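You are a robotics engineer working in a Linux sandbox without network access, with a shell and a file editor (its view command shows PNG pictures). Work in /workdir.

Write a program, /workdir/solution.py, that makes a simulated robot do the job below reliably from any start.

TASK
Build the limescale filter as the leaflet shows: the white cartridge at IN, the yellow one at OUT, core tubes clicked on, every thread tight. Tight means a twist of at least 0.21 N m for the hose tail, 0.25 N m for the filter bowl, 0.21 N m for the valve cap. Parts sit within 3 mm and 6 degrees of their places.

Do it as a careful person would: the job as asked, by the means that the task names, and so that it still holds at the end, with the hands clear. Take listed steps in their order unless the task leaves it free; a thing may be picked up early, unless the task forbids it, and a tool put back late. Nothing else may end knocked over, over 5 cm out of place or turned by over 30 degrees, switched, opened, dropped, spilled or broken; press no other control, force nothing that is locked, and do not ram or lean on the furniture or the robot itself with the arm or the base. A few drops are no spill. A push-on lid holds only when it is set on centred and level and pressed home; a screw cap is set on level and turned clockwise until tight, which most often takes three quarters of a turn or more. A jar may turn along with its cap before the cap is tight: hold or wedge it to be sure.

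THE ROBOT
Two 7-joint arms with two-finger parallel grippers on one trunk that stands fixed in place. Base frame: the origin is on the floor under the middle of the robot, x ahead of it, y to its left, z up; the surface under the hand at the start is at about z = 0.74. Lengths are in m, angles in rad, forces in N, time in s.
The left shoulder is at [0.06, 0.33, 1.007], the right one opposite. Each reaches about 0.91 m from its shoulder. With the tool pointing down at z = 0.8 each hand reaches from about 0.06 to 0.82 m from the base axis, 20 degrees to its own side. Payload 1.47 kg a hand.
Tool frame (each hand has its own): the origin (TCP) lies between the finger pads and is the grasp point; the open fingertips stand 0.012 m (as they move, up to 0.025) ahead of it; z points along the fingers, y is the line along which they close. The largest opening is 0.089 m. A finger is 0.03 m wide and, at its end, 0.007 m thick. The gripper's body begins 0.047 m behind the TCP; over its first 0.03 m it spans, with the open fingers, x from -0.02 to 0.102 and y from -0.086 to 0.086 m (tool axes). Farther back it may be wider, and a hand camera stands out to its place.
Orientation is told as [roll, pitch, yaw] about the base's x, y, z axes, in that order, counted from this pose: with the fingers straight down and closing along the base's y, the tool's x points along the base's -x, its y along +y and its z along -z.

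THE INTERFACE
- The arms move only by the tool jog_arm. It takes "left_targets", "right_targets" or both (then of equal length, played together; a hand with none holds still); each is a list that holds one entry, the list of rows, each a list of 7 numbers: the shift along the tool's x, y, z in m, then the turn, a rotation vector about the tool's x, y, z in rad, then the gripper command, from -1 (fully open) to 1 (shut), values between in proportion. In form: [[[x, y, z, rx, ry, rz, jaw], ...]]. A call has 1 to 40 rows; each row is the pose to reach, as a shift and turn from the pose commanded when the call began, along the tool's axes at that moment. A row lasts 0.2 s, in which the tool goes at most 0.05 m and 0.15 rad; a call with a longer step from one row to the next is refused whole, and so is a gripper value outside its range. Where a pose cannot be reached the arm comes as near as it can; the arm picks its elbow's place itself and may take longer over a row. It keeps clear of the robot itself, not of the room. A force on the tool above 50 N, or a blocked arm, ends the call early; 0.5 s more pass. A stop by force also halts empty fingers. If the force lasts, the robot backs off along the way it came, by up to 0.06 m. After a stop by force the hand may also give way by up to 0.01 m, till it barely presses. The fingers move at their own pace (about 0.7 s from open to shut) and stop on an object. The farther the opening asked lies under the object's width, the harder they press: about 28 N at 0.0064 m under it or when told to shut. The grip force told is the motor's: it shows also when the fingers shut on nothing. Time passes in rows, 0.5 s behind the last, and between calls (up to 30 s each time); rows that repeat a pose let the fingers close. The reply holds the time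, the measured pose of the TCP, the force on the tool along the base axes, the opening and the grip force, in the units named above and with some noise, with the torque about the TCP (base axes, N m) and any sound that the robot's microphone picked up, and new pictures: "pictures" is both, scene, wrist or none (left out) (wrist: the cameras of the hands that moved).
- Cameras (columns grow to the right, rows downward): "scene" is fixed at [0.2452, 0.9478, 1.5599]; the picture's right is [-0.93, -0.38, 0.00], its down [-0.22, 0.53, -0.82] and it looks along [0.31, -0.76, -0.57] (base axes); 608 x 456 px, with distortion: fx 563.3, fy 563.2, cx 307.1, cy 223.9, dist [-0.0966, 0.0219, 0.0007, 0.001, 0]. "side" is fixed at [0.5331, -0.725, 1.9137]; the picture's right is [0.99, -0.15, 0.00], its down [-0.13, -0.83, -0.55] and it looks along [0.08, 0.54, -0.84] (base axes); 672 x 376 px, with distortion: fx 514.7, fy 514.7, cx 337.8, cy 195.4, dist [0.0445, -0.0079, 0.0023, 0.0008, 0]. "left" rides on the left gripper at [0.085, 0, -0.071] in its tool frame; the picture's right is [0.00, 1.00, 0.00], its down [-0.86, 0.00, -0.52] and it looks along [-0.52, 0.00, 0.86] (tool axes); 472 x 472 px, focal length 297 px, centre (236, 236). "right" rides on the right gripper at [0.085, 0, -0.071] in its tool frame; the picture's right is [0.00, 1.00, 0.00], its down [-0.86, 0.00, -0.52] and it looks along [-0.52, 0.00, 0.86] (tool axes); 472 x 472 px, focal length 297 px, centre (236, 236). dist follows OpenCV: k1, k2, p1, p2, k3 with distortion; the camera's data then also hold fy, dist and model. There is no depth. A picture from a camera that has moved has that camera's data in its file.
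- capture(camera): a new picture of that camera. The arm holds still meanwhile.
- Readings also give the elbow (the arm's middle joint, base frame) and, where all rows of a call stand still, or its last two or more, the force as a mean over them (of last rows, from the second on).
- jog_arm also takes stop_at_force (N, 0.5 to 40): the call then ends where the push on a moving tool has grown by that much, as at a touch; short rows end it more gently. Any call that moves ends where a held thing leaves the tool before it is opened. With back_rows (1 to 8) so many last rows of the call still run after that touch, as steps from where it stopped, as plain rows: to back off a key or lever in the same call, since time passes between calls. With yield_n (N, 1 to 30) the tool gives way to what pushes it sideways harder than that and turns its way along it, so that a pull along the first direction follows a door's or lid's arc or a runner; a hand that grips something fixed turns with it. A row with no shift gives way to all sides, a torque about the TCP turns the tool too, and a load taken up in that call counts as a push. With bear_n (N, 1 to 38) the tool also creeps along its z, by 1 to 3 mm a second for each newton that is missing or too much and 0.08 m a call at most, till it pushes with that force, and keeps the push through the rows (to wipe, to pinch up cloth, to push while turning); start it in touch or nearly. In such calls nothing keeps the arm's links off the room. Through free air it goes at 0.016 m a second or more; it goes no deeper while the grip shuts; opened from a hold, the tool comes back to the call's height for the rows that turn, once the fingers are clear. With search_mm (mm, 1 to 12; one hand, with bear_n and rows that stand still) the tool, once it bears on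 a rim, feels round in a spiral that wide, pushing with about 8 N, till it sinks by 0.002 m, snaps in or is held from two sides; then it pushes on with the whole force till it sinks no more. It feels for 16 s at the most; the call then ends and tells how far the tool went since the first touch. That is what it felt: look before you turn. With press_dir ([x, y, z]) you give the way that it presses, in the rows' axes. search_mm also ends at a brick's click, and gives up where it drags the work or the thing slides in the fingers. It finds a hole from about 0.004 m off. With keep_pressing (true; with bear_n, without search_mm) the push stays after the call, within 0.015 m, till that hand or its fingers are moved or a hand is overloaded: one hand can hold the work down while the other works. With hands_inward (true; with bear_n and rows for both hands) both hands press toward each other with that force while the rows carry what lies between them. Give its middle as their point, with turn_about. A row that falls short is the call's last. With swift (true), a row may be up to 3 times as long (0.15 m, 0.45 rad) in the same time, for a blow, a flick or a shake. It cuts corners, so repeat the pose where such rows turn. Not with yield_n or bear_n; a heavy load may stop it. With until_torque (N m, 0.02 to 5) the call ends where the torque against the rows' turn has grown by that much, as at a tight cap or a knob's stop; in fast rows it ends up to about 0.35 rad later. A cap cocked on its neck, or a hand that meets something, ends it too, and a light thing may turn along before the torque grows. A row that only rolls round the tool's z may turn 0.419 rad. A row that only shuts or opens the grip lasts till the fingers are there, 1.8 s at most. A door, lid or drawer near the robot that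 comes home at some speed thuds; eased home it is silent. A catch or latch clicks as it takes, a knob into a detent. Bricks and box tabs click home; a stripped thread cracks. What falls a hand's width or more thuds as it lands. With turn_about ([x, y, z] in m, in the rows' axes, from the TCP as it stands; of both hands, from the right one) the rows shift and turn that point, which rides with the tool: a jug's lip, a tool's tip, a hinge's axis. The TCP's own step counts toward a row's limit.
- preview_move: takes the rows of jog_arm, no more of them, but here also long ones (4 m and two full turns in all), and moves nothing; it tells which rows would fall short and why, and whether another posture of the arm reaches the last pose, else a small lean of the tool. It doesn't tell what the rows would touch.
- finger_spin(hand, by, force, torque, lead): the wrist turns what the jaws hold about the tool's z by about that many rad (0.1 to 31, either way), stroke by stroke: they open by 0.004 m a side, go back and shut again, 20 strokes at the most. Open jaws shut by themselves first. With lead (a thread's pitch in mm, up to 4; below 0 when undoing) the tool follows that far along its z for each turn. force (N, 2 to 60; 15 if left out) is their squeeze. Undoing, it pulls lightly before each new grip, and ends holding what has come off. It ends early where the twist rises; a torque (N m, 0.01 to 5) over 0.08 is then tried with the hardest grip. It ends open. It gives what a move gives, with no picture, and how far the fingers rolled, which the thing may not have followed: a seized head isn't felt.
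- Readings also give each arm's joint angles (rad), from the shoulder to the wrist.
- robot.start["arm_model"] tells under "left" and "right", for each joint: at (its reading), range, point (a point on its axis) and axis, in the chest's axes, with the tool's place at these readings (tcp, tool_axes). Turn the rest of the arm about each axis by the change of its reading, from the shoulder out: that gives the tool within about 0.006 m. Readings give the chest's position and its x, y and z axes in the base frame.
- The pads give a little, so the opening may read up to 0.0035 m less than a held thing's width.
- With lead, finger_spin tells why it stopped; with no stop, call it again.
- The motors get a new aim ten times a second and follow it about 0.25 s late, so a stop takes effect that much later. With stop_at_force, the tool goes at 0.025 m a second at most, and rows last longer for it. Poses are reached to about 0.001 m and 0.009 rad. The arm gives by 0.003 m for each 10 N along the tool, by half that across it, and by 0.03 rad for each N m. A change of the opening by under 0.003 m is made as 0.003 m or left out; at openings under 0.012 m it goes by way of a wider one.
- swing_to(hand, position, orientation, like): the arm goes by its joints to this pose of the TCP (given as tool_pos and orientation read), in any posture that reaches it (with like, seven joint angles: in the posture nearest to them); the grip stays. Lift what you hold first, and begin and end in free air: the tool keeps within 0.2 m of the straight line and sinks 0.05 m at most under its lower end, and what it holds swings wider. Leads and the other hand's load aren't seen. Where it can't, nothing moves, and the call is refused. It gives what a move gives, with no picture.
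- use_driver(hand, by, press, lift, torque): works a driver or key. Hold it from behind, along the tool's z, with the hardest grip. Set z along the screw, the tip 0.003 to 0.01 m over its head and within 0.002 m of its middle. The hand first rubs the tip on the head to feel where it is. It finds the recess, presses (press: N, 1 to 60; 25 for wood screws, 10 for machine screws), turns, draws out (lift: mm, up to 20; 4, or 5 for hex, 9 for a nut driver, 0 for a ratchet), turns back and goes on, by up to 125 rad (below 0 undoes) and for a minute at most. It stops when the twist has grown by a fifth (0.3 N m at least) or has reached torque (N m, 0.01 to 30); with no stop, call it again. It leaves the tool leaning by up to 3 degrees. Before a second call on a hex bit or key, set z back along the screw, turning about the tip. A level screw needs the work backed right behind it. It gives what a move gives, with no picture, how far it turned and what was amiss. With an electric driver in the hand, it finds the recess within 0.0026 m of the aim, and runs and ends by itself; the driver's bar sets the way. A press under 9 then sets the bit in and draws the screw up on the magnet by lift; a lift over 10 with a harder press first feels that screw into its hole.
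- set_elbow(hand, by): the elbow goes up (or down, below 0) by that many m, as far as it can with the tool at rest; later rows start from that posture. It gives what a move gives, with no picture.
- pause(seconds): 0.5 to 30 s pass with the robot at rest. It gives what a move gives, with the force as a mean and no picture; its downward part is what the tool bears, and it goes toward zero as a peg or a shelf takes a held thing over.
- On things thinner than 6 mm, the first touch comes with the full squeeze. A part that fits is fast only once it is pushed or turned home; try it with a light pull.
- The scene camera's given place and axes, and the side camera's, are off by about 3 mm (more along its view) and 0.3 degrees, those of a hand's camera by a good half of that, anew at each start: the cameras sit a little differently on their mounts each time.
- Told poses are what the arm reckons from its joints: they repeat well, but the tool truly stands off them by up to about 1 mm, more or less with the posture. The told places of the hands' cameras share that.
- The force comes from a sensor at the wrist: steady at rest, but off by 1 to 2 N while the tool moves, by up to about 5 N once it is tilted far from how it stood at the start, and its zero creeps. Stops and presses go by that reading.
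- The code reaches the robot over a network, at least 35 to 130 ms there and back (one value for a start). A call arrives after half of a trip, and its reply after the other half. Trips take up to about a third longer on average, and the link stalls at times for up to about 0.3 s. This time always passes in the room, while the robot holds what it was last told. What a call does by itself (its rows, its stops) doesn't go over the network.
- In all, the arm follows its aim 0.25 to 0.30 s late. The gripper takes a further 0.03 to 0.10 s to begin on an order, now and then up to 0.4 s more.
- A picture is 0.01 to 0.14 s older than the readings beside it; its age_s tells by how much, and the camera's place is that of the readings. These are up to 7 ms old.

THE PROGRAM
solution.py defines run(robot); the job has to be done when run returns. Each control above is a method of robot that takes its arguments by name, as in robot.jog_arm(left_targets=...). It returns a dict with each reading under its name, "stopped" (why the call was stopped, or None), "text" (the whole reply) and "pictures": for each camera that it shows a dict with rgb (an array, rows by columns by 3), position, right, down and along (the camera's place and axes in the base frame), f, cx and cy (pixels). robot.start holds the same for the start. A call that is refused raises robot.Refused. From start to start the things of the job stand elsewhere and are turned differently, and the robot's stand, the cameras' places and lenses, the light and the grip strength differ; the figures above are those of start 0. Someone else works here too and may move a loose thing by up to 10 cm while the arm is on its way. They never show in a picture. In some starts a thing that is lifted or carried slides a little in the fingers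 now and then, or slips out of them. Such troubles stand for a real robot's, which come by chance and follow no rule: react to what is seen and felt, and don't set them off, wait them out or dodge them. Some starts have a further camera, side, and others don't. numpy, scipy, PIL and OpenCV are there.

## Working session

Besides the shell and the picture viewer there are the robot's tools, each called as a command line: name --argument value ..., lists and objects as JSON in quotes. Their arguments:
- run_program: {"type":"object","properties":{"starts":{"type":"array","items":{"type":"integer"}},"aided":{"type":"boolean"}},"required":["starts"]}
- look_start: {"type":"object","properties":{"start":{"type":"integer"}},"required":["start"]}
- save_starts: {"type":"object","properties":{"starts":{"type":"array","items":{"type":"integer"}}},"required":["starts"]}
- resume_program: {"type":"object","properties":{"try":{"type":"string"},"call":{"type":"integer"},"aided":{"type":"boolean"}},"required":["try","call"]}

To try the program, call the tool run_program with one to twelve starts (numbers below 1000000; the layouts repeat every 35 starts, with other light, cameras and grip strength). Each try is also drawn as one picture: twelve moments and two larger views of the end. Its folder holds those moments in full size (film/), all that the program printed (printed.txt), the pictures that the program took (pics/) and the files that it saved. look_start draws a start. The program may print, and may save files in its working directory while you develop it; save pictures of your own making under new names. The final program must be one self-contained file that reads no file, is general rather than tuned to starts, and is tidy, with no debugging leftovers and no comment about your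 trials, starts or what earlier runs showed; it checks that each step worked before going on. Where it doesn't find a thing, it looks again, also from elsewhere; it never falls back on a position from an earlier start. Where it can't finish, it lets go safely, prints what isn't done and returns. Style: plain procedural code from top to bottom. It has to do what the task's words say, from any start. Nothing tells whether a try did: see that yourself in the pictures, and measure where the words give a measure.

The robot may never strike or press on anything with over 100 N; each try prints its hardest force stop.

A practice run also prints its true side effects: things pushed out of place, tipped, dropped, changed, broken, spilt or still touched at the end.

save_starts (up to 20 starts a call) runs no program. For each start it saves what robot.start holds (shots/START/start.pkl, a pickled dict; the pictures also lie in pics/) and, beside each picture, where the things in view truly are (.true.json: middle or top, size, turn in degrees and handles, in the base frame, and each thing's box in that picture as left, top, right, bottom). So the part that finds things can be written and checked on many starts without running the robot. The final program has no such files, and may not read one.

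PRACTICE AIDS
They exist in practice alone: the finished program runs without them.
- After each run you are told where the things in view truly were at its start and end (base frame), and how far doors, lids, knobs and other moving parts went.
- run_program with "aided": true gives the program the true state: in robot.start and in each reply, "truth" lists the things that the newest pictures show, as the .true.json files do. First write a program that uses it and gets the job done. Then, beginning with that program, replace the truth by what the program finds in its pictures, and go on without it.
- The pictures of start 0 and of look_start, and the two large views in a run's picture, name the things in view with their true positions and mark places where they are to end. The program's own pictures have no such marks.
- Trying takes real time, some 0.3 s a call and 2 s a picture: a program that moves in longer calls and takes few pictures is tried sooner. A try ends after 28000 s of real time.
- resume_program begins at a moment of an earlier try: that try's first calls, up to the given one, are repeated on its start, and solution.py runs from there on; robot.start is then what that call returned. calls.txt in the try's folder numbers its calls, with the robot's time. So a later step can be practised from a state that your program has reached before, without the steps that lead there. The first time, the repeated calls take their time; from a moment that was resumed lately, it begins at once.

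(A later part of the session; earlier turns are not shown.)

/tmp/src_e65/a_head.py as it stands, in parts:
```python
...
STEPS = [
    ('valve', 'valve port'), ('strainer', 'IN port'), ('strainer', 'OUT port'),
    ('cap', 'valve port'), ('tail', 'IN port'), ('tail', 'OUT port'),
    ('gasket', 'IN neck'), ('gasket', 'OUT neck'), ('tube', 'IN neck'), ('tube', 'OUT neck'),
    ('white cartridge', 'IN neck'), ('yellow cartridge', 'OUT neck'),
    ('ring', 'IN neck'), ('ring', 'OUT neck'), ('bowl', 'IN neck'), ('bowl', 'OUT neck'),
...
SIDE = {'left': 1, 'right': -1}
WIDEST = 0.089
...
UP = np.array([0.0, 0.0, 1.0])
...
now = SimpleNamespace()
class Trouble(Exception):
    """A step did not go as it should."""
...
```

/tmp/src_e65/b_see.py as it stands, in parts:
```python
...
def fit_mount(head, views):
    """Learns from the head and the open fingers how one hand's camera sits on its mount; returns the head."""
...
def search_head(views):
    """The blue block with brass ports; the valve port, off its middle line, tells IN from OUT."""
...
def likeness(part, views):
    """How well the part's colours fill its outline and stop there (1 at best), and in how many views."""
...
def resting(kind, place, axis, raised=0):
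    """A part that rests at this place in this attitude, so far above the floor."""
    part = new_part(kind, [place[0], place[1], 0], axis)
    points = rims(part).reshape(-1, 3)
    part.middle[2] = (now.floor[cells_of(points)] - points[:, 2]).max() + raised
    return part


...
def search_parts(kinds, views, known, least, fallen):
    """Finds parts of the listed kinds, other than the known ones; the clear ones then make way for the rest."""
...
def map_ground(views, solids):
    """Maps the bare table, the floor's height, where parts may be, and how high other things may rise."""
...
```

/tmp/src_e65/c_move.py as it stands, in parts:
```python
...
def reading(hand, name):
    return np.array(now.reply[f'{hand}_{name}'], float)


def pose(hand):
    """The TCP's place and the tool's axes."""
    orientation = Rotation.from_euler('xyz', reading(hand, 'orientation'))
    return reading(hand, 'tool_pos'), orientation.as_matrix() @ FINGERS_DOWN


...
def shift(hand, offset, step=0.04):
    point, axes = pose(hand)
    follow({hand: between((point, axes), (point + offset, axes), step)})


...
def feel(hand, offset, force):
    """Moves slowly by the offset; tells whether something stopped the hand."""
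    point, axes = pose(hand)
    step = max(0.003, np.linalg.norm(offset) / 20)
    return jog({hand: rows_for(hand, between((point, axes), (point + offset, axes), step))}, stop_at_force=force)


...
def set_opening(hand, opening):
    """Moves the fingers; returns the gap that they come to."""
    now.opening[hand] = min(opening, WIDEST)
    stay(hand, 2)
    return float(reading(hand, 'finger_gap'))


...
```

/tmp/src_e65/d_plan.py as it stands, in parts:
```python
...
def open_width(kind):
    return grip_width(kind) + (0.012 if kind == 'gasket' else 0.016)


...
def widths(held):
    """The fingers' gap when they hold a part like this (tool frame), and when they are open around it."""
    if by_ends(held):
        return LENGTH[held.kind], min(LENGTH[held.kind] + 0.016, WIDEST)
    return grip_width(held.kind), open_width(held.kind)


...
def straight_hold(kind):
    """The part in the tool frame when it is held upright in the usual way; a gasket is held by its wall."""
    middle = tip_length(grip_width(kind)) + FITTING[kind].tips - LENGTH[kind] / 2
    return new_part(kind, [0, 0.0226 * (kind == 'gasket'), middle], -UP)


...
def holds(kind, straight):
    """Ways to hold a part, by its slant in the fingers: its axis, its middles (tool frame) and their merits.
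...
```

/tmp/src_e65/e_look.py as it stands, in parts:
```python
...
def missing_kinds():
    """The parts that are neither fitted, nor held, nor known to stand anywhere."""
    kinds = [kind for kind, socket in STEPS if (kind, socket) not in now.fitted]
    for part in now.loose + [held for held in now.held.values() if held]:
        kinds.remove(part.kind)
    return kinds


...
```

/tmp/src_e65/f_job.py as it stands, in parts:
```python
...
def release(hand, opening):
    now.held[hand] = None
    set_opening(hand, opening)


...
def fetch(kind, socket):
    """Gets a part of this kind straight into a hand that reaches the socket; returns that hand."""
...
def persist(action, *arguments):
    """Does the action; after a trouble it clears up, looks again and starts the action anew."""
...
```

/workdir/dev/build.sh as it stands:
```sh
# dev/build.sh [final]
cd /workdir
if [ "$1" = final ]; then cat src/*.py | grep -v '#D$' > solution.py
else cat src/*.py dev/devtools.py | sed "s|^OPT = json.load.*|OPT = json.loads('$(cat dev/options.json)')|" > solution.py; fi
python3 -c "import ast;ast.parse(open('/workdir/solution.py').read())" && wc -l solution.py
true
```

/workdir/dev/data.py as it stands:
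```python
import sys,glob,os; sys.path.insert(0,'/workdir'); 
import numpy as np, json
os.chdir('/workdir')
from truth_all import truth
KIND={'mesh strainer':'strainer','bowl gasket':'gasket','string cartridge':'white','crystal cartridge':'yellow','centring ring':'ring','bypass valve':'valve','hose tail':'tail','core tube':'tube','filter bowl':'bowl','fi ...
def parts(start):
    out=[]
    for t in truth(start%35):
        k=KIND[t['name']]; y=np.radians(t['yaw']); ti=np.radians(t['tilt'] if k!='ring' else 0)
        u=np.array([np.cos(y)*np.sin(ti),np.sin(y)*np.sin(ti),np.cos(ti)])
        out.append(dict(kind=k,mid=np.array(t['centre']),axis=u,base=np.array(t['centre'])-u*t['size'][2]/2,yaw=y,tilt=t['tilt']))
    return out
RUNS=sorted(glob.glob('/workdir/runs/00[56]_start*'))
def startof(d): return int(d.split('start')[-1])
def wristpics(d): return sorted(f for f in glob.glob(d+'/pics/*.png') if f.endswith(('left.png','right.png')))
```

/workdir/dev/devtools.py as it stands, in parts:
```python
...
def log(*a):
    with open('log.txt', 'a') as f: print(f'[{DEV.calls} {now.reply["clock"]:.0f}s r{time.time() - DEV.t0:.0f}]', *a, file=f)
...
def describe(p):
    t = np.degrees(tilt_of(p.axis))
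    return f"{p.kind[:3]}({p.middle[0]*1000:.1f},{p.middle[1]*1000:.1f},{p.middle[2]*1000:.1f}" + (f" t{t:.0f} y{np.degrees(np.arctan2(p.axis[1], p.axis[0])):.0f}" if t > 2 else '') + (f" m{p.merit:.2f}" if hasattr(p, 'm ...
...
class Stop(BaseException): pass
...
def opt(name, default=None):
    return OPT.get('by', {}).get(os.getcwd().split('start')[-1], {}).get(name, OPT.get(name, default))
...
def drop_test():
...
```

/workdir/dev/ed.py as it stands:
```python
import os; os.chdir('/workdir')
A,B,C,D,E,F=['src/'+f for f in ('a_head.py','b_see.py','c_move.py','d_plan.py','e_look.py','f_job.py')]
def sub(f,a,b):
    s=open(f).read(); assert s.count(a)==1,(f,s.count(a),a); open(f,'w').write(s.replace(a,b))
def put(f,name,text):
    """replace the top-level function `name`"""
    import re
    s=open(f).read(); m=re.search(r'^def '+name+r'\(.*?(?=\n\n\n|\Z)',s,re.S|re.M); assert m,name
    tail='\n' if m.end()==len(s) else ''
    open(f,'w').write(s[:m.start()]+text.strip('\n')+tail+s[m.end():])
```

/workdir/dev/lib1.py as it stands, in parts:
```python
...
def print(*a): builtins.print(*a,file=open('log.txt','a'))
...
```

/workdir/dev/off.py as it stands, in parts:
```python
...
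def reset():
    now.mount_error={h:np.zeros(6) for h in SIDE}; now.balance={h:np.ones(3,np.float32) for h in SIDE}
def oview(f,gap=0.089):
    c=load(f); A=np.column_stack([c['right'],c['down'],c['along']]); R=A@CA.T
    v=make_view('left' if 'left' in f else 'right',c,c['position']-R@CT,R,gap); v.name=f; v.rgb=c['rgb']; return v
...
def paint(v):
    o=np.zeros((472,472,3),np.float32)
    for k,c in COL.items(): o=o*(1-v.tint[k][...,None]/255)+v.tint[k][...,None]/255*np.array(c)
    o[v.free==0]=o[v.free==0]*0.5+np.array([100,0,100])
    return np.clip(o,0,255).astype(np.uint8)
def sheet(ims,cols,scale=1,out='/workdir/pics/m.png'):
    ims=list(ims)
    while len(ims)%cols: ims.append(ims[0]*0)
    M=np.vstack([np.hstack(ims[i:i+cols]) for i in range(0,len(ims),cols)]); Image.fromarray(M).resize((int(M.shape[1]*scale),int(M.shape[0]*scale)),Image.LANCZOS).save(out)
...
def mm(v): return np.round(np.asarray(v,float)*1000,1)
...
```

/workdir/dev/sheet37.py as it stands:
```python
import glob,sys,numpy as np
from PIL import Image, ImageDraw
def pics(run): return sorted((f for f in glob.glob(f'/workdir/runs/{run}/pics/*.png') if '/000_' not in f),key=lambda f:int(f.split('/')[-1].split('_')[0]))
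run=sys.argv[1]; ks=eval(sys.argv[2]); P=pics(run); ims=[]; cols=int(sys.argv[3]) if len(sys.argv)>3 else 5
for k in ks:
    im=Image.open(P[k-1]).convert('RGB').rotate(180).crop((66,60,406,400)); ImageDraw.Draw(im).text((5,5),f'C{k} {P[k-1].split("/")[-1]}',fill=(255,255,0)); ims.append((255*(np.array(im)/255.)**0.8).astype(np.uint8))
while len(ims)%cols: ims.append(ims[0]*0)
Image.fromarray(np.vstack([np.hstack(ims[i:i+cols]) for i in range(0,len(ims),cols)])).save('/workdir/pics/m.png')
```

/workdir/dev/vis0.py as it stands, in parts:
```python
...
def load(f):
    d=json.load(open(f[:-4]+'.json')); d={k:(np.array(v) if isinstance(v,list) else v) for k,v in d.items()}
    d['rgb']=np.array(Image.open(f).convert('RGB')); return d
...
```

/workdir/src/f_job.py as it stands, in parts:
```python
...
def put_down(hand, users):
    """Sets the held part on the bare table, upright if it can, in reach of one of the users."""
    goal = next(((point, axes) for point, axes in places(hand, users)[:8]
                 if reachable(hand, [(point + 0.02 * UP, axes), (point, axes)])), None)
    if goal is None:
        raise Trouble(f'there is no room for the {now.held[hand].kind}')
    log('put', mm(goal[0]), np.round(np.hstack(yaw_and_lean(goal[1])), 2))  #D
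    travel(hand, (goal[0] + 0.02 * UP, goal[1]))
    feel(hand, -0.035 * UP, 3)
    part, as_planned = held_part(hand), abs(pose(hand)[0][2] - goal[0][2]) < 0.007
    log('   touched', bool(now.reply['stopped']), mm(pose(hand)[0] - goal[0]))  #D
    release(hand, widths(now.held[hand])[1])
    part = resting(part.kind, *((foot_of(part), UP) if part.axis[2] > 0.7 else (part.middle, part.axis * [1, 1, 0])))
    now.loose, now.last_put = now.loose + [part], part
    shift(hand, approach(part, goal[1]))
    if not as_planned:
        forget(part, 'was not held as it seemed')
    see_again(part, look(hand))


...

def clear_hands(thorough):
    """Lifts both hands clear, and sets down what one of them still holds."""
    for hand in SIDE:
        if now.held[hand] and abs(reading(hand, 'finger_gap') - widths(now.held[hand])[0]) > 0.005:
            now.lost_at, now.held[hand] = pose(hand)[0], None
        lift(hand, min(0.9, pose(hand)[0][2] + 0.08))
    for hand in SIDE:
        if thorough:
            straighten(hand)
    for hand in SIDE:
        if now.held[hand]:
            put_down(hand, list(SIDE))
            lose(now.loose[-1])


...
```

View /workdir/runs/038_start517/film.png

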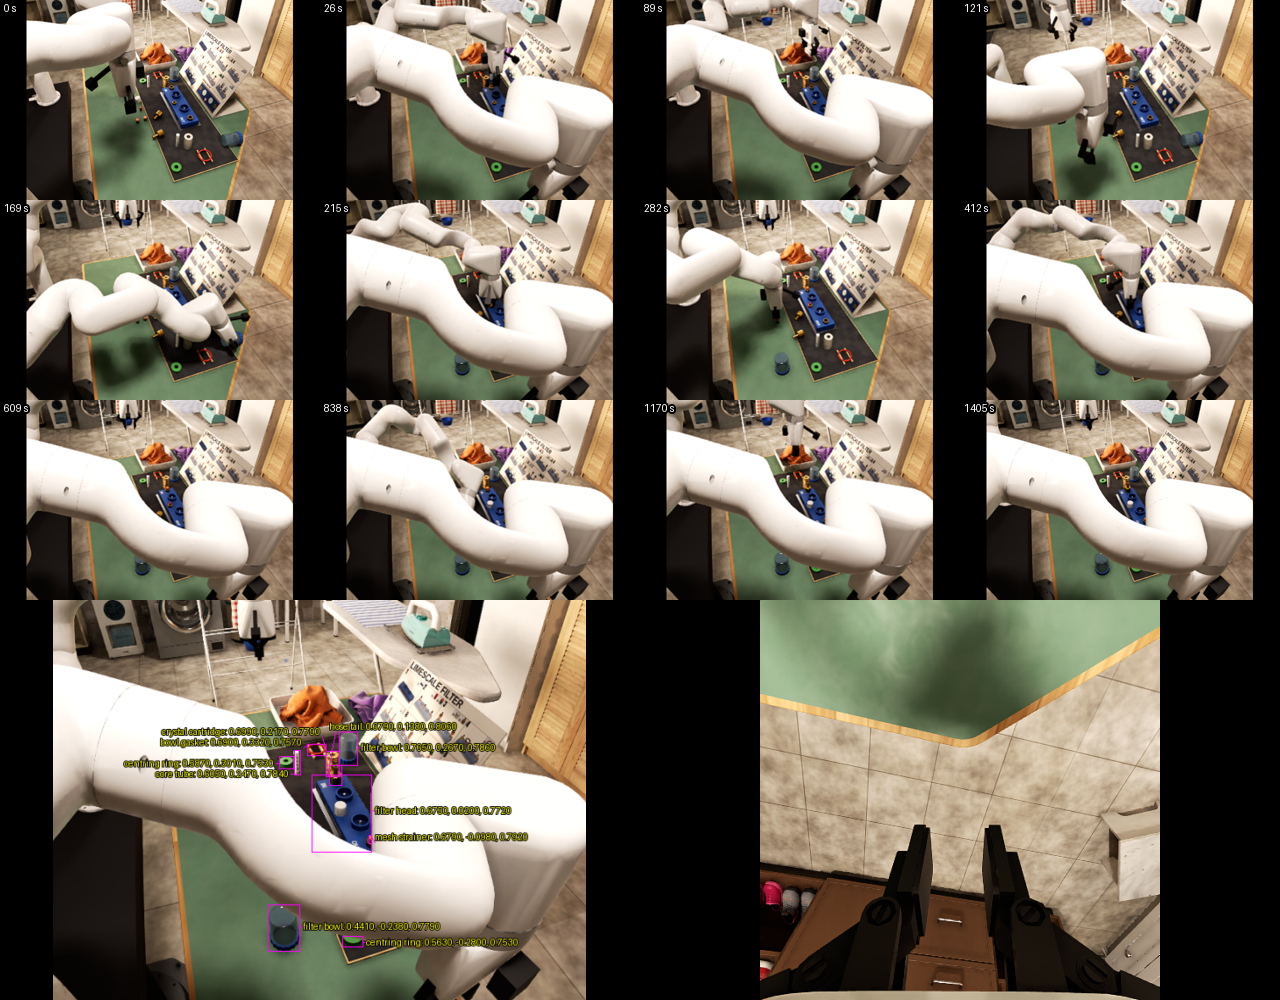

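```bash
cd /workdir && python3 - <<'E'
L=[l.split() for l in open('/workdir/runs/038_start517/calls.txt')]
ab={'jog_arm':'j','preview_move':'p','pause':'P','set_elbow':'e','swing_to':'SW','finger_spin':'SPIN'}
k=0;o=[]
for l in L:
    if l[3]=='capture': k+=1; o.append(f'C{k}@{l[0]}/{float(l[1]):.0f}s')
    else: o.append(ab.get(l[3],l[3]))
s=' '.join(o).replace('j j','jj').replace('j j','jj'); print(s[s.index('C83@'):][:1700])
E
sed -n 358,377p runs/038_start517/calls.txt | tr '\n' ';'; sed -i 's/.crop((66,60,406,400))/.crop((66,60,406,400) if len(sys.argv)<5 else (0,0,472,472)).resize((340,340))/' dev/sheet37.py; python3 dev/sheet37.py 038_start517 "range(83,113)" 6 full
```

```text
C83@358/962s p jj C84@362/970s p j C85@365/973s jjjj p jjj p j C86@376/997s p j C87@379/1000s p j C88@382/1004s jj C89@385/1016s C90@386/1016s e j C91@389/1019s C92@390/1019s j C93@392/1022s C94@393/1022s j C95@395/1024s C96@396/1024s j C97@398/1034s C98@399/1034s j C99@401/1037s C100@402/1037s j C101@404/1040s C102@405/1041s j C103@407/1043s C104@408/1043s SW SW j C105@412/1071s C106@413/1071s j C107@415/1074s C108@416/1074s j C109@418/1078s C110@419/1078s j C111@421/1080s C112@422/1080s j C113@424/1095s C114@425/1095s j SW SW j C115@430/1107s C116@431/1108s j C117@433/1110s C118@434/1110s j C119@436/1113s C120@437/1113s j C121@439/1116s C122@440/1116s j C123@442/1133s C124@443/1134s j C125@445/1136s C126@446/1136s j C127@448/1138s C128@449/1138s j C129@451/1141s C130@452/1141s j p j C131@456/1172s p j C132@459/1175s p j C133@462/1179s j SW SW j C134@467/1189s C135@468/1189s j C136@470/1191s C137@471/1192s j C138@473/1194s C139@474/1194s j C140@476/1197s C141@477/1197s j C142@479/1206s C143@480/1206s j C144@482/1208s C145@483/1208s j C146@485/1211s C147@486/1211s j C148@488/1214s C149@489/1214s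 SW SW j C150@493/1242s C151@494/1242s j C152@496/1245s C153@497/1245s j C154@499/1248s C155@500/1248s j C156@502/1252s C157@503/1252s j C158@505/1266s C159@506/1266s j C160@508/1269s C161@509/1269s j C162@511/1272s C163@512/1272s j C164@514/1276s C165@515/1276s SW SW j C166@519/1304s C167@520/1304s j C168@522/1307s C169@523/1307s j C170@525/1310s C171@526/1310s j C172@528/1313s C173@529/1313s j C174@531/1325s C175@532/1325s j C176@534/1328s C177@535/1328s j C178@537/1331s C179@538/1331s j C180@540/1334s C181@541/1334s SW SW j C182@545/1360s C183@546/1360s j C184@548/1362s C185@549
358 962.0 s capture;359 963.4 s preview_move;360 968.5 s jog_arm;361 970.2 s jog_arm;362 970.3 s capture;363 971.8 s preview_move;364 972.7 s jog_arm;365 972.8 s capture;366 974.5 s jog_arm;367 978.1 s jog_arm;368 979.5 s jog_arm;369 980.6 s jog_arm;370 982.2 s preview_move;371 986.5 s jog_arm;372 987.9 s jog_arm;373 992.1 s jog_arm;374 992.2 s preview_move;375 996.6 s jog_arm;376 996.6 s capture;377 996.8 s preview_move;
```

View /workdir/pics/m.png

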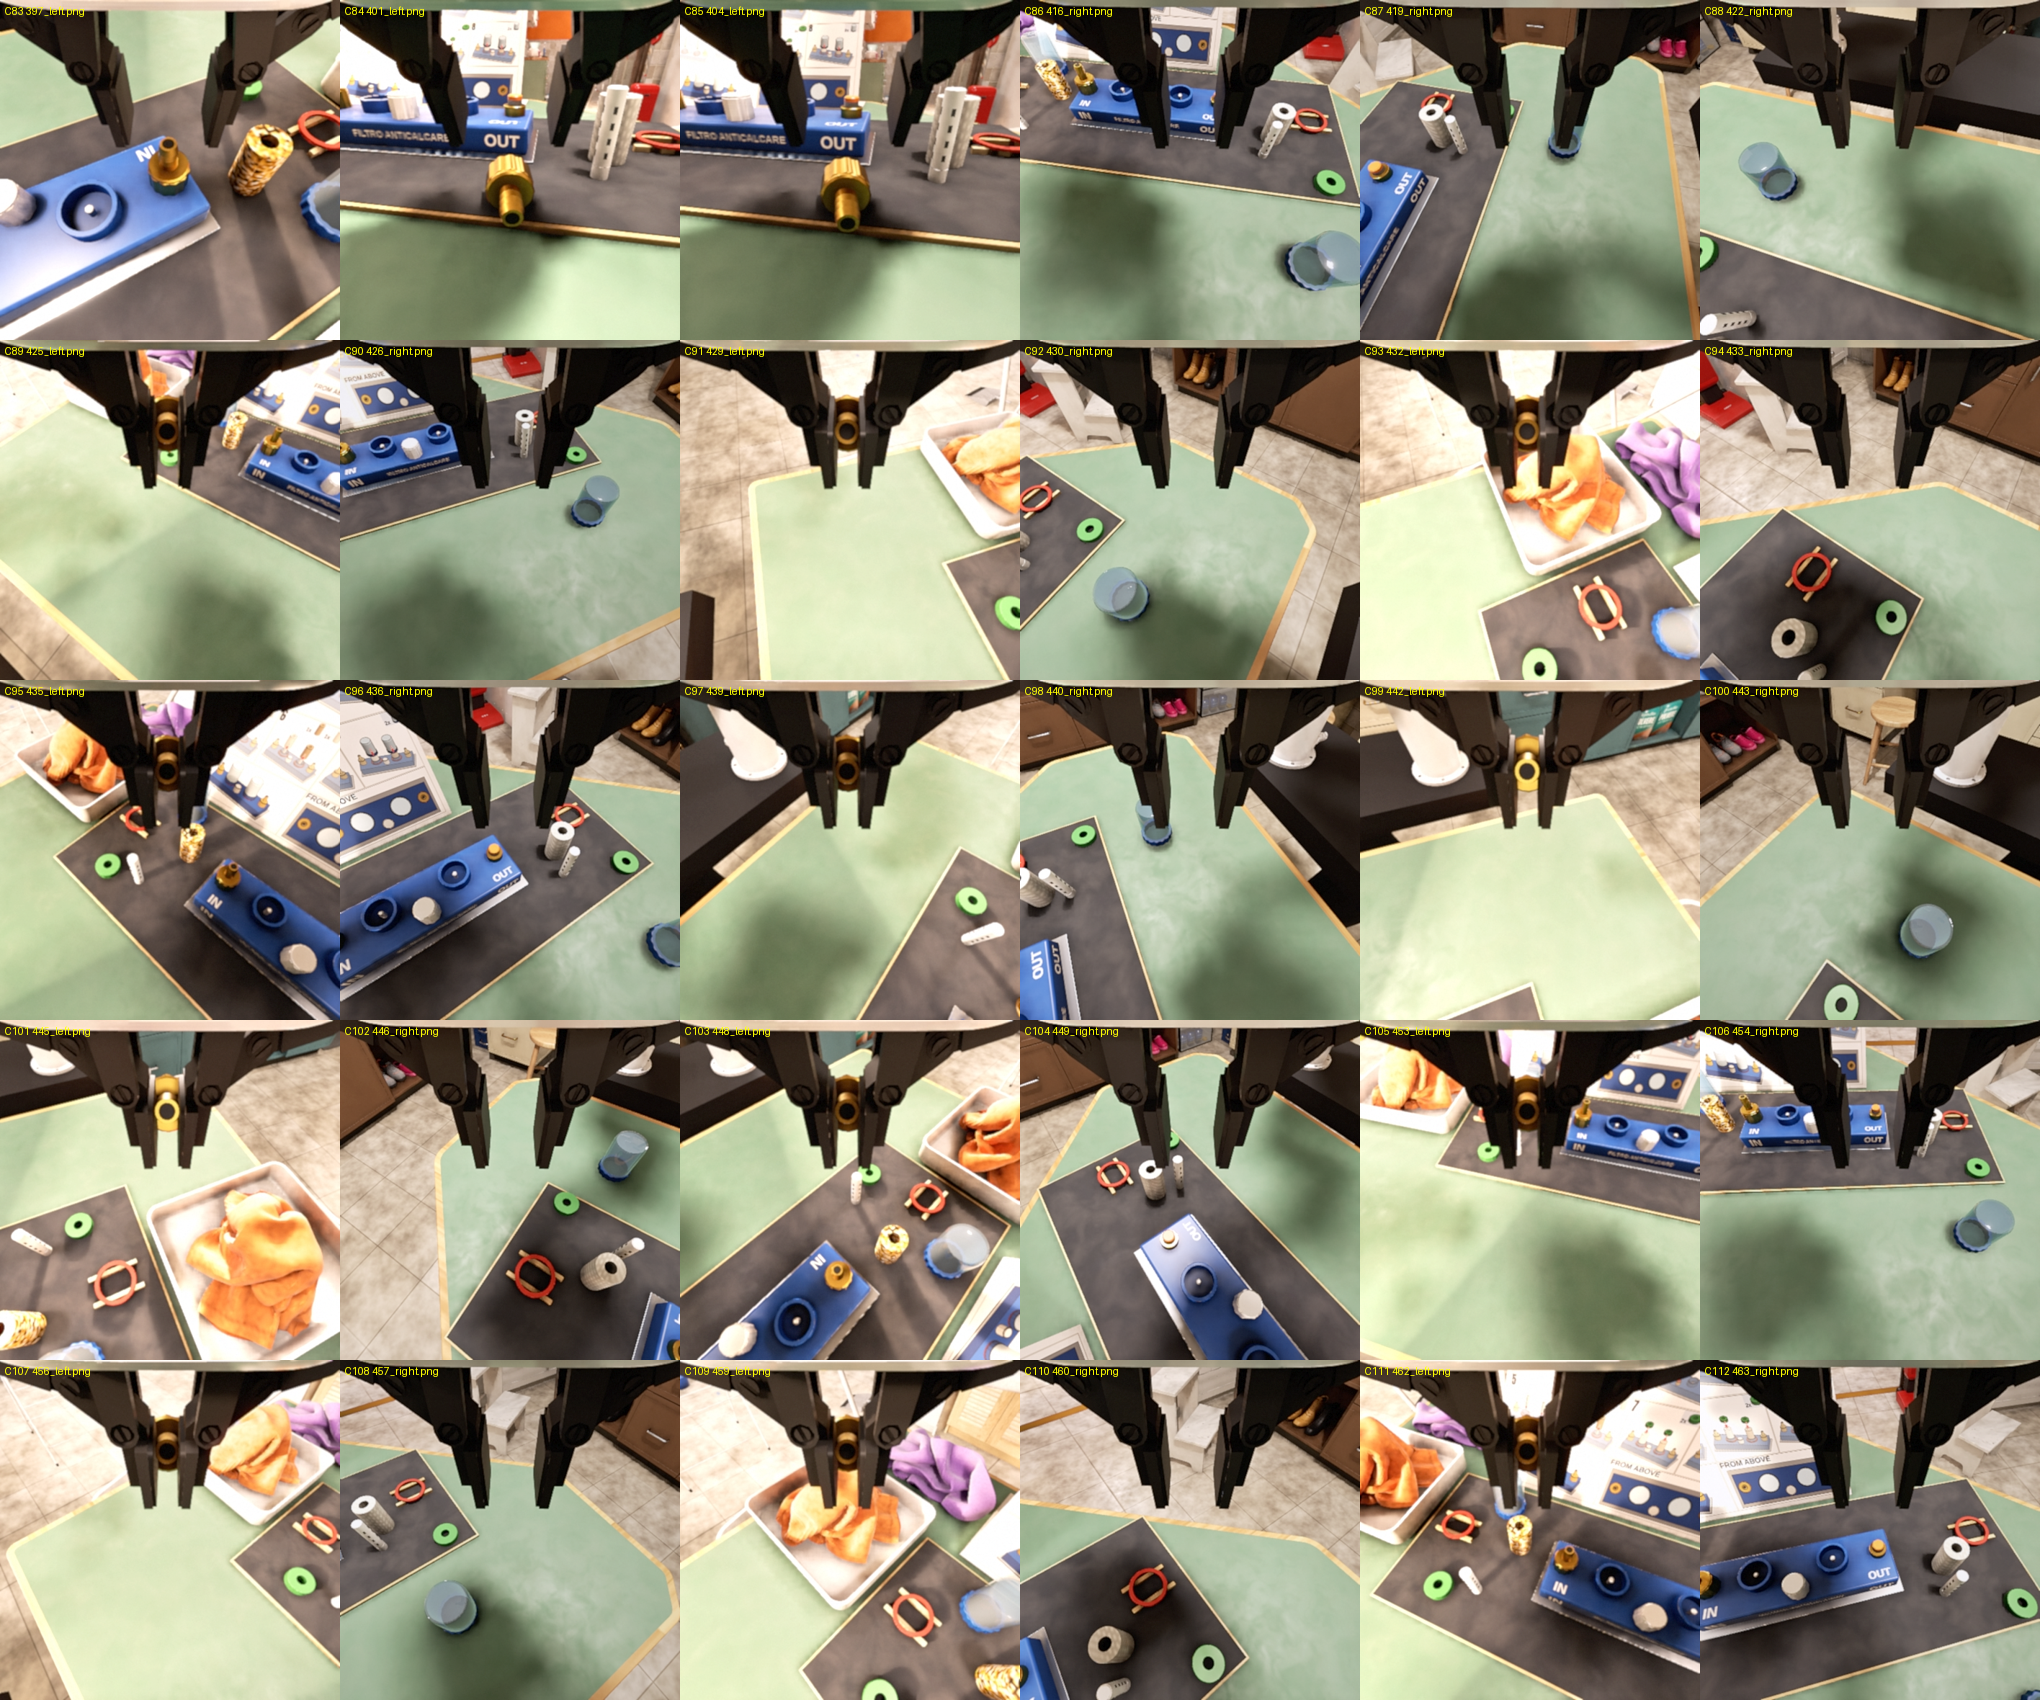

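```bash
cd /workdir && cat > dev/t88.py <<'E'
import glob,pickle,re
G=[]
for f in sorted(glob.glob('runs/0[23]*/log.txt')):
    d=f[:-8]; caps=sorted(int(x[-8:-4]) for x in glob.glob(d+'/lk/*.pkl'))
    for l in open(f):
        if 'left the tool' in l:
            n=int(l.split()[0][1:]); nx=[c for c in caps if c>n]
            if not nx: continue
            r=pickle.load(open(f'{d}/lk/{nx[0]:04d}.pkl','rb')); h=[h for h in('left','right') if r['opening'][h]==0]
            G+=[(round(r['reply'][x+'_finger_gap']*1000,1),d[5:],n) for x in h]
print(len(G),sorted(G)[:3],sorted(G)[-6:])
E
python3 dev/t88.py; grep -h "left the tool" runs/035*/log.txt | head -3 | cut -c1-330; sed -n 120,200p dev/devtools.py; python3 dev/sheet37.py 038_start517 "[55,56,57,58,59,60,68,74,75,76,77,78]" 6 full
```

```text
43 [(0.0, '021_start59', 102), (0.0, '023_start59', 157), (0.0, '023_start59', 239)] [(0.0, '035_start417', 584), (0.0, '036_start424', 45), (0.0, '036_start424', 434), (0.0, '036_start424', 494), (0.0, '036_start426', 188), (0.0, '036_start430', 90)]
[203 420s r1184]    NOTE stopped in row 12 (right hand): the held thing left the tool; the commanded pose is now the measured one
[631 1301s r3927]    NOTE stopped in row 4 (left hand): the held thing left the tool; the commanded pose is now the measured one
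[300 487s r1183]    NOTE stopped in row 5 (right hand): the held thing left the tool; the commanded pose is now the measured one
            try: clear_hands(False); find_missing()
            except Trouble as trouble: log('TROUBLE', trouble)
    raise Stop()
def stand_bowls_up():
    if 'bowl' in opt('only', ['bowl']): _stand()
    if opt('drops'): drop_test()
def set_on(hand, kind, socket):
    if kind == 'gasket' and opt('miss'):
        a = np.random.uniform(0, 6.3); d = opt('miss') * np.array([np.cos(a), np.sin(a), 0]); log('MISS', mm(d)); now.held[hand].middle += d
    _set_on(hand, kind, socket)
_grips, _move = grips, move_to_table
def grips(part, hands, straight):
    G = _grips(part, hands, straight)
    if opt('ends') and part is not now.last_put and part.kind != 'bowl': return [g for g in G if by_ends(g[3])] or G
    return G
def move_to_table(part, users):
    if opt('slide'): log('SLID', slide_head_from(part), mm(pulled()))
    return _move(part, users)
_survey = survey
def survey():
    if not now.head_known or not vars(DEV).pop('resumed', 0): _survey()
_stay = stay
def stay(hand, rows, **options):
    if opt('weak') and options.get('bear_n') == 20: options['bear_n'] = 3
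    return _stay(hand, rows, **options)
def run(robot):
    try: _run(robot)
    except Stop: log('STOPPED by dev limit')
    except Exception: log(traceback.format_exc()); raise
    log('END real %.0f' % (time.time() - DEV.t0))
```

View /workdir/pics/m.png

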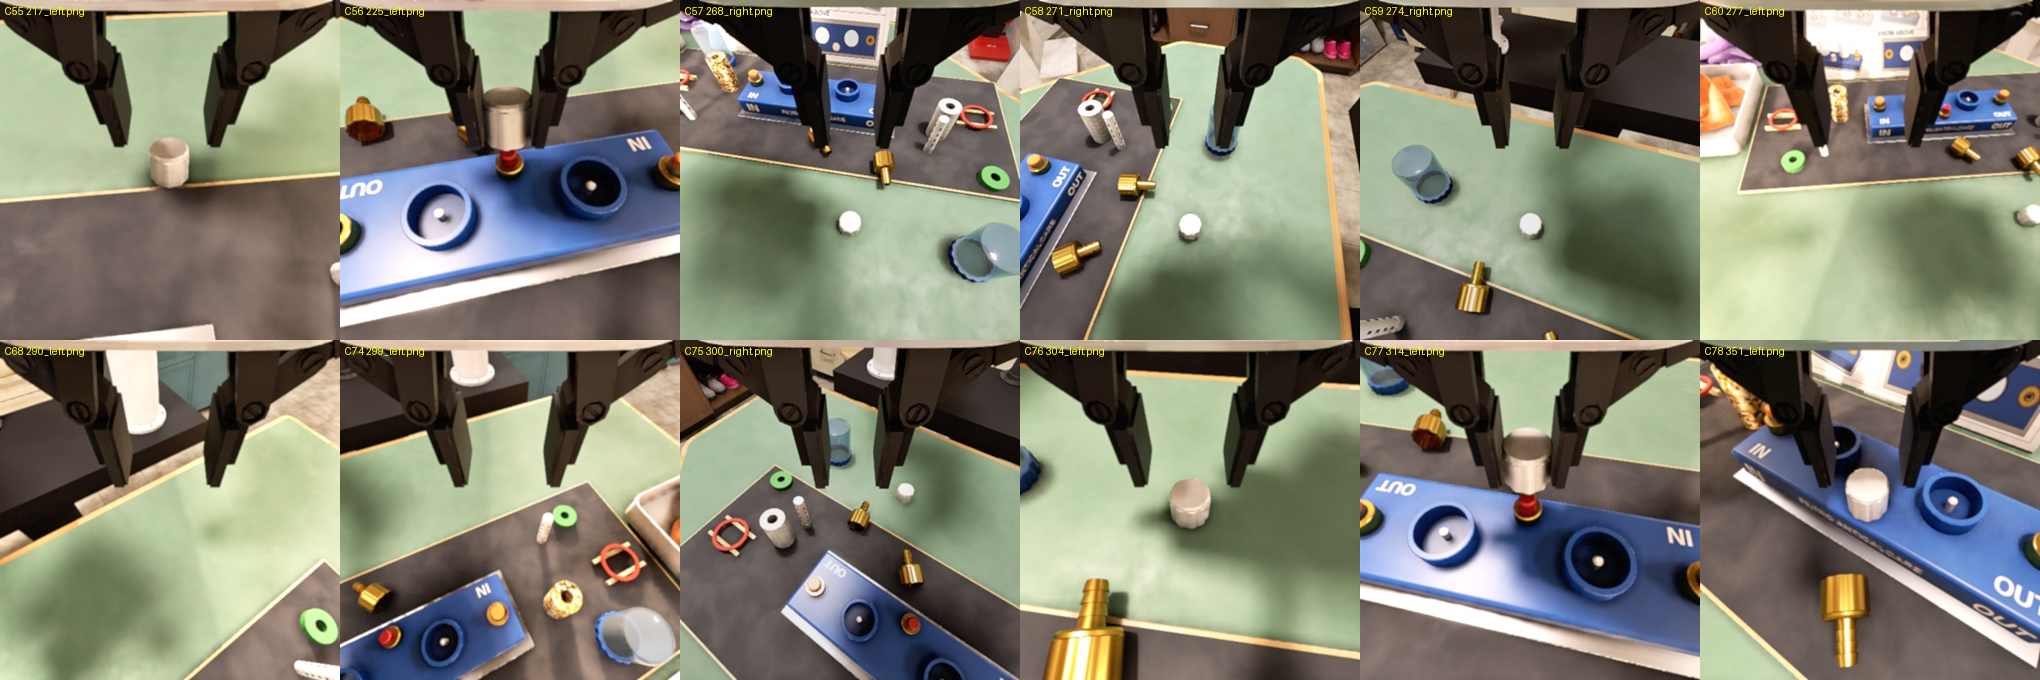

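```bash
cd /workdir/dev && cat > e66.py <<'E'
from ed import *
sub(F,'''def clear_hands(thorough):
    """Lifts both hands clear, and sets down what one of them still holds."""
    for hand in SIDE:
        if now.held[hand] and abs(reading(hand, 'finger_gap') - widths(now.held[hand])[0]) > 0.005:
            now.lost_at, now.held[hand] = pose(hand)[0], None
''','''def check_hold(hand):
    """Tells from the fingers' gap whether the part is gone, or has caught askew and may hang lower than usual."""
    gap = set_opening(hand, 0)
    log('   hold', gap)  #D
    if gap < 0.002:
        now.lost_at, now.held[hand] = pose(hand)[0], None
    elif abs(gap - widths(now.held[hand])[0]) > 0.005:
        now.held[hand] = straight_hold(now.held[hand].kind)
        now.held[hand].middle[2] += 0.02


def clear_hands(thorough):
    """Lifts both hands clear, and sets down what one of them still holds."""
    for hand in SIDE:
        if now.held[hand]:
            check_hold(hand)
''')
sub(F,'''    release(hand, widths(now.held[hand])[1])
    part = resting(''','''    release(hand, max(widths(now.held[hand])[1], reading(hand, 'finger_gap') + 0.01))
    part = resting(''')
sub(F,'''        release(hand, widths(now.held[hand])[1])
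''','''        release(hand, WIDEST)
''')
sub('dev/devtools.py','''    if opt('drops'): drop_test()
''','''    if opt('drops'): drop_test()
    if opt('askew'): askew_test()
def askew_test():
    kind = opt('askew'); n = []; socket = [s for k, s in STEPS if k == kind][-1]
    def action():
        if n: return log('AFTER', [describe(p) for p in now.loose if p.kind == kind], missing_kinds())
        hand = fetch(kind, socket); n.append(1)
        if kind == 'tail':
            feel(hand, -0.07 * UP, 3); release(hand, open_width('tail')); shift(hand, 0.024 * UP); log('SPIGOT', set_opening(hand, 0))
            now.held[hand] = straight_hold('tail'); shift(hand, 0.06 * UP)
        elif opt('empty'): feel(hand, -0.07 * UP, 3); set_opening(hand, open_width(kind)); shift(hand, 0.08 * UP); set_opening(hand, 0)
        else: now.held[hand].axis = np.array([0., 1, 0])
        raise Trouble('test')
    persist(action); raise Stop()
''')
E
python3 e66.py && cd .. && echo '{"troubles":8,"real":900,"only":[],"by":{"450":{"askew":"tail"},"451":{"askew":"tail"},"452":{"askew":"tube"},"453":{"askew":"ring"},"454":{"askew":"ring","empty":1}}}' > dev/options.json && sh dev/build.sh && awk 'length>120 && !/#D$/' src/*.py; cat > dev/t89.py <<'E'
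from off import *
import glob as _g
P=sorted((f for f in _g.glob('/workdir/runs/038_start517/pics/*.png') if '/000_' not in f),key=lambda f:int(f.split('/')[-1].split('_')[0]))
reset(); F=[oview(f) for f in P[:14]]; head=search_head(F[:8]); now.fitted=[]; now.loose=[]; now.first_views=[]
for h in SIDE: head,_=fit_mount(head,[v for v in F if v.hand==h])
now.head=head; map_ground(F[:8],[]); now.candidates=[]
R=search_parts([k for k,_ in STEPS],F,[],0.55,False)
for p in R: print(p.kind,mm(p.middle),round(p.merit,2),p.sure)
print([(mm(p.middle),round(m,2)) for p,m in now.candidates if p.kind=='cap'])
V=[oview(f,0.044) for f in P[56:59]]; now.candidates=[]; now.head=np.array([0.679,0.020,head[2]])
C=search_parts(['cap'],V,[p for p in R if p.kind!='cap'],0.55,True)
print([(mm(p.middle),p.axis.round(2),round(m,2),np.round(likeness(p,V),2)) for p,m in now.candidates])
sheet([im for v in V+[F[0],F[1],F[9]] for im in (v.rgb[::-1,::-1],paint(v)[::-1,::-1])],4,0.8,'/workdir/pics/t89.png')
E
cd dev && (nohup python3 t89.py > /tmp/t89.txt 2>&1 &)
```

```text
2359 solution.py
```

run_program --starts '[450,451,452,453,454]' --aided false

```text
start 450: the program ran to its end; ended at 190 s after 105 calls; force stops 0; side effects: none; picture: runs/039_start450/film.png
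truly, at the start (base frame, m): filter head middle [0.679, 0.085, 0.772], turned -86.0 degrees; mesh strainer middle [0.547, 0.031, 0.758], turned 32.0 degrees; bowl gasket middle [0.64, 0.382, 0.757], turned -90.0 degrees; string cartridge middle [0.615, -0.141, 0.779], turned 178.0 degrees; centring ring middle [0.56, 0.416, 0.753], turned -177.0 degrees; mesh strainer middle [0.413, 0.115, 0.751], turned 157.0 degrees; bowl gasket middle [0.64, -0.218, 0.757], turned -90.0 degrees; crystal cartridge middle [0.653, 0.294, 0.779], turned 105.0 degrees; centring ring middle [0.514, -0.212, 0.753], turned 36.0 degrees; bypass valve middle [0.472, -0.027, 0.746], turned 91.0 degrees; hose tail middle [0.503, 0.22, 0.763], turned 35.0 degrees; core tube middle [0.555, 0.297, 0.784], turned -90.0 degrees; filter bowl middle [0.715, 0.317, 0.786], turned -90.0 degrees; hose tail middle [0.549, -0.079, 0.763], turned 21.0 degrees; core tube middle [0.555, -0.133, 0.784], turned -90.0 degrees; filter bowl middle [0.777, -0.156, 0.771], turned 82.0 degrees
truly, at the end (base frame, m): filter head middle [0.672, 0.085, 0.772], turned -87.0 degrees; mesh strainer middle [0.547, 0.031, 0.758], turned 32.0 degrees; bowl gasket middle [0.64, 0.382, 0.757], turned -90.0 degrees; string cartridge middle [0.615, -0.141, 0.779], turned 178.0 degrees; centring ring middle [0.56, 0.416, 0.753], turned -177.0 degrees; mesh strainer middle [0.413, 0.115, 0.751], turned 157.0 degrees; bowl gasket middle [0.64, -0.218, 0.757], turned -90.0 degrees; crystal cartridge middle [0.653, 0.294, 0.779], turned 105.0 degrees; centring ring middle [0.514, -0.212, 0.753], turned 36.0 degrees; bypass valve middle [0.472, -0.027, 0.746], turned 91.0 degrees; hose tail middle [0.503, 0.22, 0.763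], turned 35.0 degrees; core tube middle [0.555, 0.297, 0.784], turned -90.0 degrees; filter bowl middle [0.715, 0.317, 0.786], turned -90.0 degrees; hose tail middle [0.409, -0.092, 0.764], turned -53.0 degrees; core tube middle [0.555, -0.133, 0.784], turned -90.0 degrees; filter bowl middle [0.776, -0.16, 0.771], turned 81.0 degrees
Trouble: test.

start 451: the program ran to its end; ended at 177 s after 96 calls; force stops 0; side effects: none; picture: runs/039_start451/film.png
truly, at the start (base frame, m): filter head middle [0.701, 0.032, 0.772], turned -90.0 degrees; mesh strainer middle [0.582, 0.003, 0.758], turned 38.0 degrees; bowl gasket middle [0.69, 0.332, 0.757], turned -90.0 degrees; string cartridge middle [0.72, -0.172, 0.779], turned 4.0 degrees; centring ring middle [0.614, 0.353, 0.753], turned -112.0 degrees; mesh strainer middle [0.546, -0.058, 0.758], turned 30.0 degrees; bowl gasket middle [0.69, -0.268, 0.757], turned -90.0 degrees; crystal cartridge middle [0.681, 0.226, 0.779], turned -6.0 degrees; centring ring middle [0.532, -0.279, 0.752], turned 72.0 degrees; bypass valve middle [0.548, 0.094, 0.759], turned 100.0 degrees; hose tail middle [0.466, 0.125, 0.755], turned 46.0 degrees; core tube middle [0.605, 0.247, 0.784], turned -90.0 degrees; filter bowl middle [0.76, 0.251, 0.774], turned 171.0 degrees; hose tail middle [0.796, -0.198, 0.763], turned -168.0 degrees; core tube middle [0.605, -0.183, 0.784], turned -90.0 degrees; filter bowl middle [0.774, -0.284, 0.774], turned -173.0 degrees
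truly, at the end (base frame, m): filter head middle [0.677, 0.021, 0.772], turned -90.0 degrees; mesh strainer middle [0.582, 0.003, 0.758], turned 38.0 degrees; bowl gasket middle [0.69, 0.332, 0.757], turned -90.0 degrees; string cartridge middle [0.72, -0.172, 0.779], turned 4.0 degrees; centring ring middle [0.614, 0.353, 0.753], turned -112.0 degrees; mesh strainer middle [0.546, -0.058, 0.758], turned 30.0 degrees; bowl gasket middle [0.69, -0.268, 0.757], turned -90.0 degrees; crystal cartridge middle [0.681, 0.226, 0.779], turned -6.0 degrees; centring ring middle [0.532, -0.279, 0.752], turned 73.0 degrees; bypass valve middle [0.548, 0.094, 0.759], turned 100.0 degrees; hose tail middle [0.466, 0.125, 0.755], turned 46.0 degrees; core tube middle [0.605, 0.247, 0.784], turned -90.0 degrees; filter bowl middle [0.762, 0.265, 0.774], turned 84.0 degrees; hose tail middle [0.456, -0.123, 0.764], turned 26.0 degrees; core tube middle [0.605, -0.183, 0.784], turned -90.0 degrees; filter bowl middle [0.774, -0.282, 0.774], turned 116.0 degrees
Trouble: the left hand did not get where it was sent.
Trouble: test.

start 452: the program ran to its end; ended at 133 s after 83 calls; force stops 0; side effects: none; picture: runs/039_start452/film.png
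truly, at the start (base frame, m): filter head middle [0.663, 0.001, 0.772], turned 92.0 degrees; mesh strainer middle [0.424, 0.062, 0.751], turned 110.0 degrees; bowl gasket middle [0.64, 0.282, 0.757], turned -90.0 degrees; string cartridge middle [0.61, -0.243, 0.779], turned -91.0 degrees; centring ring middle [0.476, 0.28, 0.751], turned -131.0 degrees; mesh strainer middle [0.477, 0.106, 0.751], turned -36.0 degrees; bowl gasket middle [0.64, -0.318, 0.757], turned -90.0 degrees; crystal cartridge middle [0.6, 0.21, 0.779], turned -101.0 degrees; centring ring middle [0.403, -0.397, 0.746], turned -160.0 degrees; bypass valve middle [0.409, -0.116, 0.752], turned 169.0 degrees; hose tail middle [0.546, 0.051, 0.763], turned 53.0 degrees; core tube middle [0.555, 0.197, 0.784], turned -90.0 degrees; filter bowl middle [0.715, 0.217, 0.786], turned -90.0 degrees; hose tail middle [0.526, -0.159, 0.763], turned 21.0 degrees; core tube middle [0.555, -0.233, 0.784], turned -90.0 degrees; filter bowl middle [0.503, -0.231, 0.772], turned -81.0 degrees
truly, at the end (base frame, m): filter head middle [0.663, 0.001, 0.772], turned 92.0 degrees; mesh strainer middle [0.424, 0.062, 0.751], turned 110.0 degrees; bowl gasket middle [0.64, 0.282, 0.757], turned -90.0 degrees; string cartridge middle [0.61, -0.243, 0.779], turned -91.0 degrees; centring ring middle [0.476, 0.28, 0.751], turned -131.0 degrees; mesh strainer middle [0.477, 0.106, 0.751], turned -36.0 degrees; bowl gasket middle [0.64, -0.318, 0.757], turned -90.0 degrees; crystal cartridge middle [0.6, 0.21, 0.779], turned -101.0 degrees; centring ring middle [0.403, -0.397, 0.746], turned -160.0 degrees; bypass valve middle [0.409, -0.116, 0.752], turned 169.0 degrees; hose tail middle [0.546, 0.051, 0.763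], turned 53.0 degrees; core tube middle [0.409, 0.134, 0.777], turned 111.0 degrees; filter bowl middle [0.715, 0.217, 0.786], turned -90.0 degrees; hose tail middle [0.526, -0.159, 0.763], turned 21.0 degrees; core tube middle [0.555, -0.233, 0.784], turned -90.0 degrees; filter bowl middle [0.503, -0.231, 0.772], turned -81.0 degrees
Trouble: test.
Trouble: the tube was not held as it seemed.

start 453: the program ran to its end; ended at 120 s after 68 calls; force stops 0; side effects: none; picture: runs/039_start453/film.png
truly, at the start (base frame, m): filter head middle [0.651, 0.132, 0.772], turned -90.0 degrees; mesh strainer middle [0.541, 0.181, 0.758], turned 30.0 degrees; bowl gasket middle [0.64, 0.432, 0.757], turned -90.0 degrees; string cartridge middle [0.63, -0.078, 0.779], turned -90.0 degrees; centring ring middle [0.495, 0.43, 0.753], turned -114.0 degrees; mesh strainer middle [0.434, 0.051, 0.751], turned 34.0 degrees; bowl gasket middle [0.64, -0.168, 0.757], turned -90.0 degrees; crystal cartridge middle [0.604, 0.32, 0.779], turned 148.0 degrees; centring ring middle [0.438, -0.202, 0.746], turned -178.0 degrees; bypass valve middle [0.472, 0.026, 0.752], turned 153.0 degrees; hose tail middle [0.418, 0.239, 0.756], turned 81.0 degrees; core tube middle [0.555, 0.347, 0.784], turned -90.0 degrees; filter bowl middle [0.715, 0.367, 0.786], turned -90.0 degrees; hose tail middle [0.719, -0.225, 0.763], turned 114.0 degrees; core tube middle [0.555, -0.083, 0.784], turned -90.0 degrees; filter bowl middle [0.737, -0.079, 0.774], turned 38.0 degrees
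truly, at the end (base frame, m): filter head middle [0.651, 0.132, 0.772], turned -90.0 degrees; mesh strainer middle [0.541, 0.181, 0.758], turned 30.0 degrees; bowl gasket middle [0.64, 0.432, 0.757], turned -90.0 degrees; string cartridge middle [0.63, -0.078, 0.779], turned -90.0 degrees; centring ring middle [0.495, 0.43, 0.753], turned -114.0 degrees; mesh strainer middle [0.434, 0.051, 0.751], turned 34.0 degrees; bowl gasket middle [0.64, -0.168, 0.757], turned -90.0 degrees; crystal cartridge middle [0.604, 0.32, 0.779], turned 148.0 degrees; centring ring middle [0.408, -0.092, 0.746], turned 38.0 degrees; bypass valve middle [0.472, 0.026, 0.752], turned 153.0 degrees; hose tail middle [0.418, 0.239, 0.756], turned 81.0 degrees; core tube middle [0.555, 0.347, 0.784], turned -90.0 degrees; filter bowl middle [0.715, 0.367, 0.786], turned -90.0 degrees; hose tail middle [0.719, -0.225, 0.763], turned 114.0 degrees; core tube middle [0.555, -0.083, 0.784], turned -90.0 degrees; filter bowl middle [0.737, -0.079, 0.774], turned 38.0 degrees
Trouble: test.
Trouble: the ring was not held as it seemed.

start 454: the program ran to its end; ended at 98 s after 61 calls; force stops 0; side effects: none; picture: runs/039_start454/film.png
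truly, at the start (base frame, m): filter head middle [0.651, -0.018, 0.772], turned -90.0 degrees; mesh strainer middle [0.55, 0.01, 0.758], turned -149.0 degrees; bowl gasket middle [0.64, 0.282, 0.757], turned -90.0 degrees; string cartridge middle [0.63, -0.228, 0.779], turned -90.0 degrees; centring ring middle [0.565, 0.268, 0.753], turned -6.0 degrees; mesh strainer middle [0.418, -0.056, 0.751], turned -61.0 degrees; bowl gasket middle [0.64, -0.318, 0.757], turned -90.0 degrees; crystal cartridge middle [0.607, 0.165, 0.779], turned -50.0 degrees; centring ring middle [0.512, -0.301, 0.753], turned -54.0 degrees; bypass valve middle [0.413, 0.05, 0.752], turned -28.0 degrees; hose tail middle [0.553, 0.122, 0.763], turned -67.0 degrees; core tube middle [0.555, 0.197, 0.784], turned -90.0 degrees; filter bowl middle [0.715, 0.217, 0.786], turned -90.0 degrees; hose tail middle [0.462, -0.207, 0.755], turned 152.0 degrees; core tube middle [0.555, -0.233, 0.784], turned -90.0 degrees; filter bowl middle [0.752, -0.285, 0.774], turned -54.0 degrees
truly, at the end (base frame, m): filter head middle [0.651, -0.018, 0.772], turned -90.0 degrees; mesh strainer middle [0.55, 0.01, 0.758], turned -149.0 degrees; bowl gasket middle [0.64, 0.282, 0.757], turned -90.0 degrees; string cartridge middle [0.63, -0.228, 0.779], turned -90.0 degrees; centring ring middle [0.565, 0.268, 0.753], turned -6.0 degrees; mesh strainer middle [0.418, -0.056, 0.751], turned -61.0 degrees; bowl gasket middle [0.64, -0.318, 0.757], turned -90.0 degrees; crystal cartridge middle [0.607, 0.165, 0.779], turned -50.0 degrees; centring ring middle [0.512, -0.301, 0.753], turned -54.0 degrees; bypass valve middle [0.413, 0.05, 0.752], turned -28.0 degrees; hose tail middle [0.558, 0.124, 0.763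], turned 21.0 degrees; core tube middle [0.555, 0.197, 0.784], turned -90.0 degrees; filter bowl middle [0.715, 0.217, 0.786], turned -90.0 degrees; hose tail middle [0.462, -0.207, 0.755], turned 152.0 degrees; core tube middle [0.555, -0.233, 0.784], turned -90.0 degrees; filter bowl middle [0.752, -0.285, 0.774], turned -54.0 degrees
Trouble: test.
```

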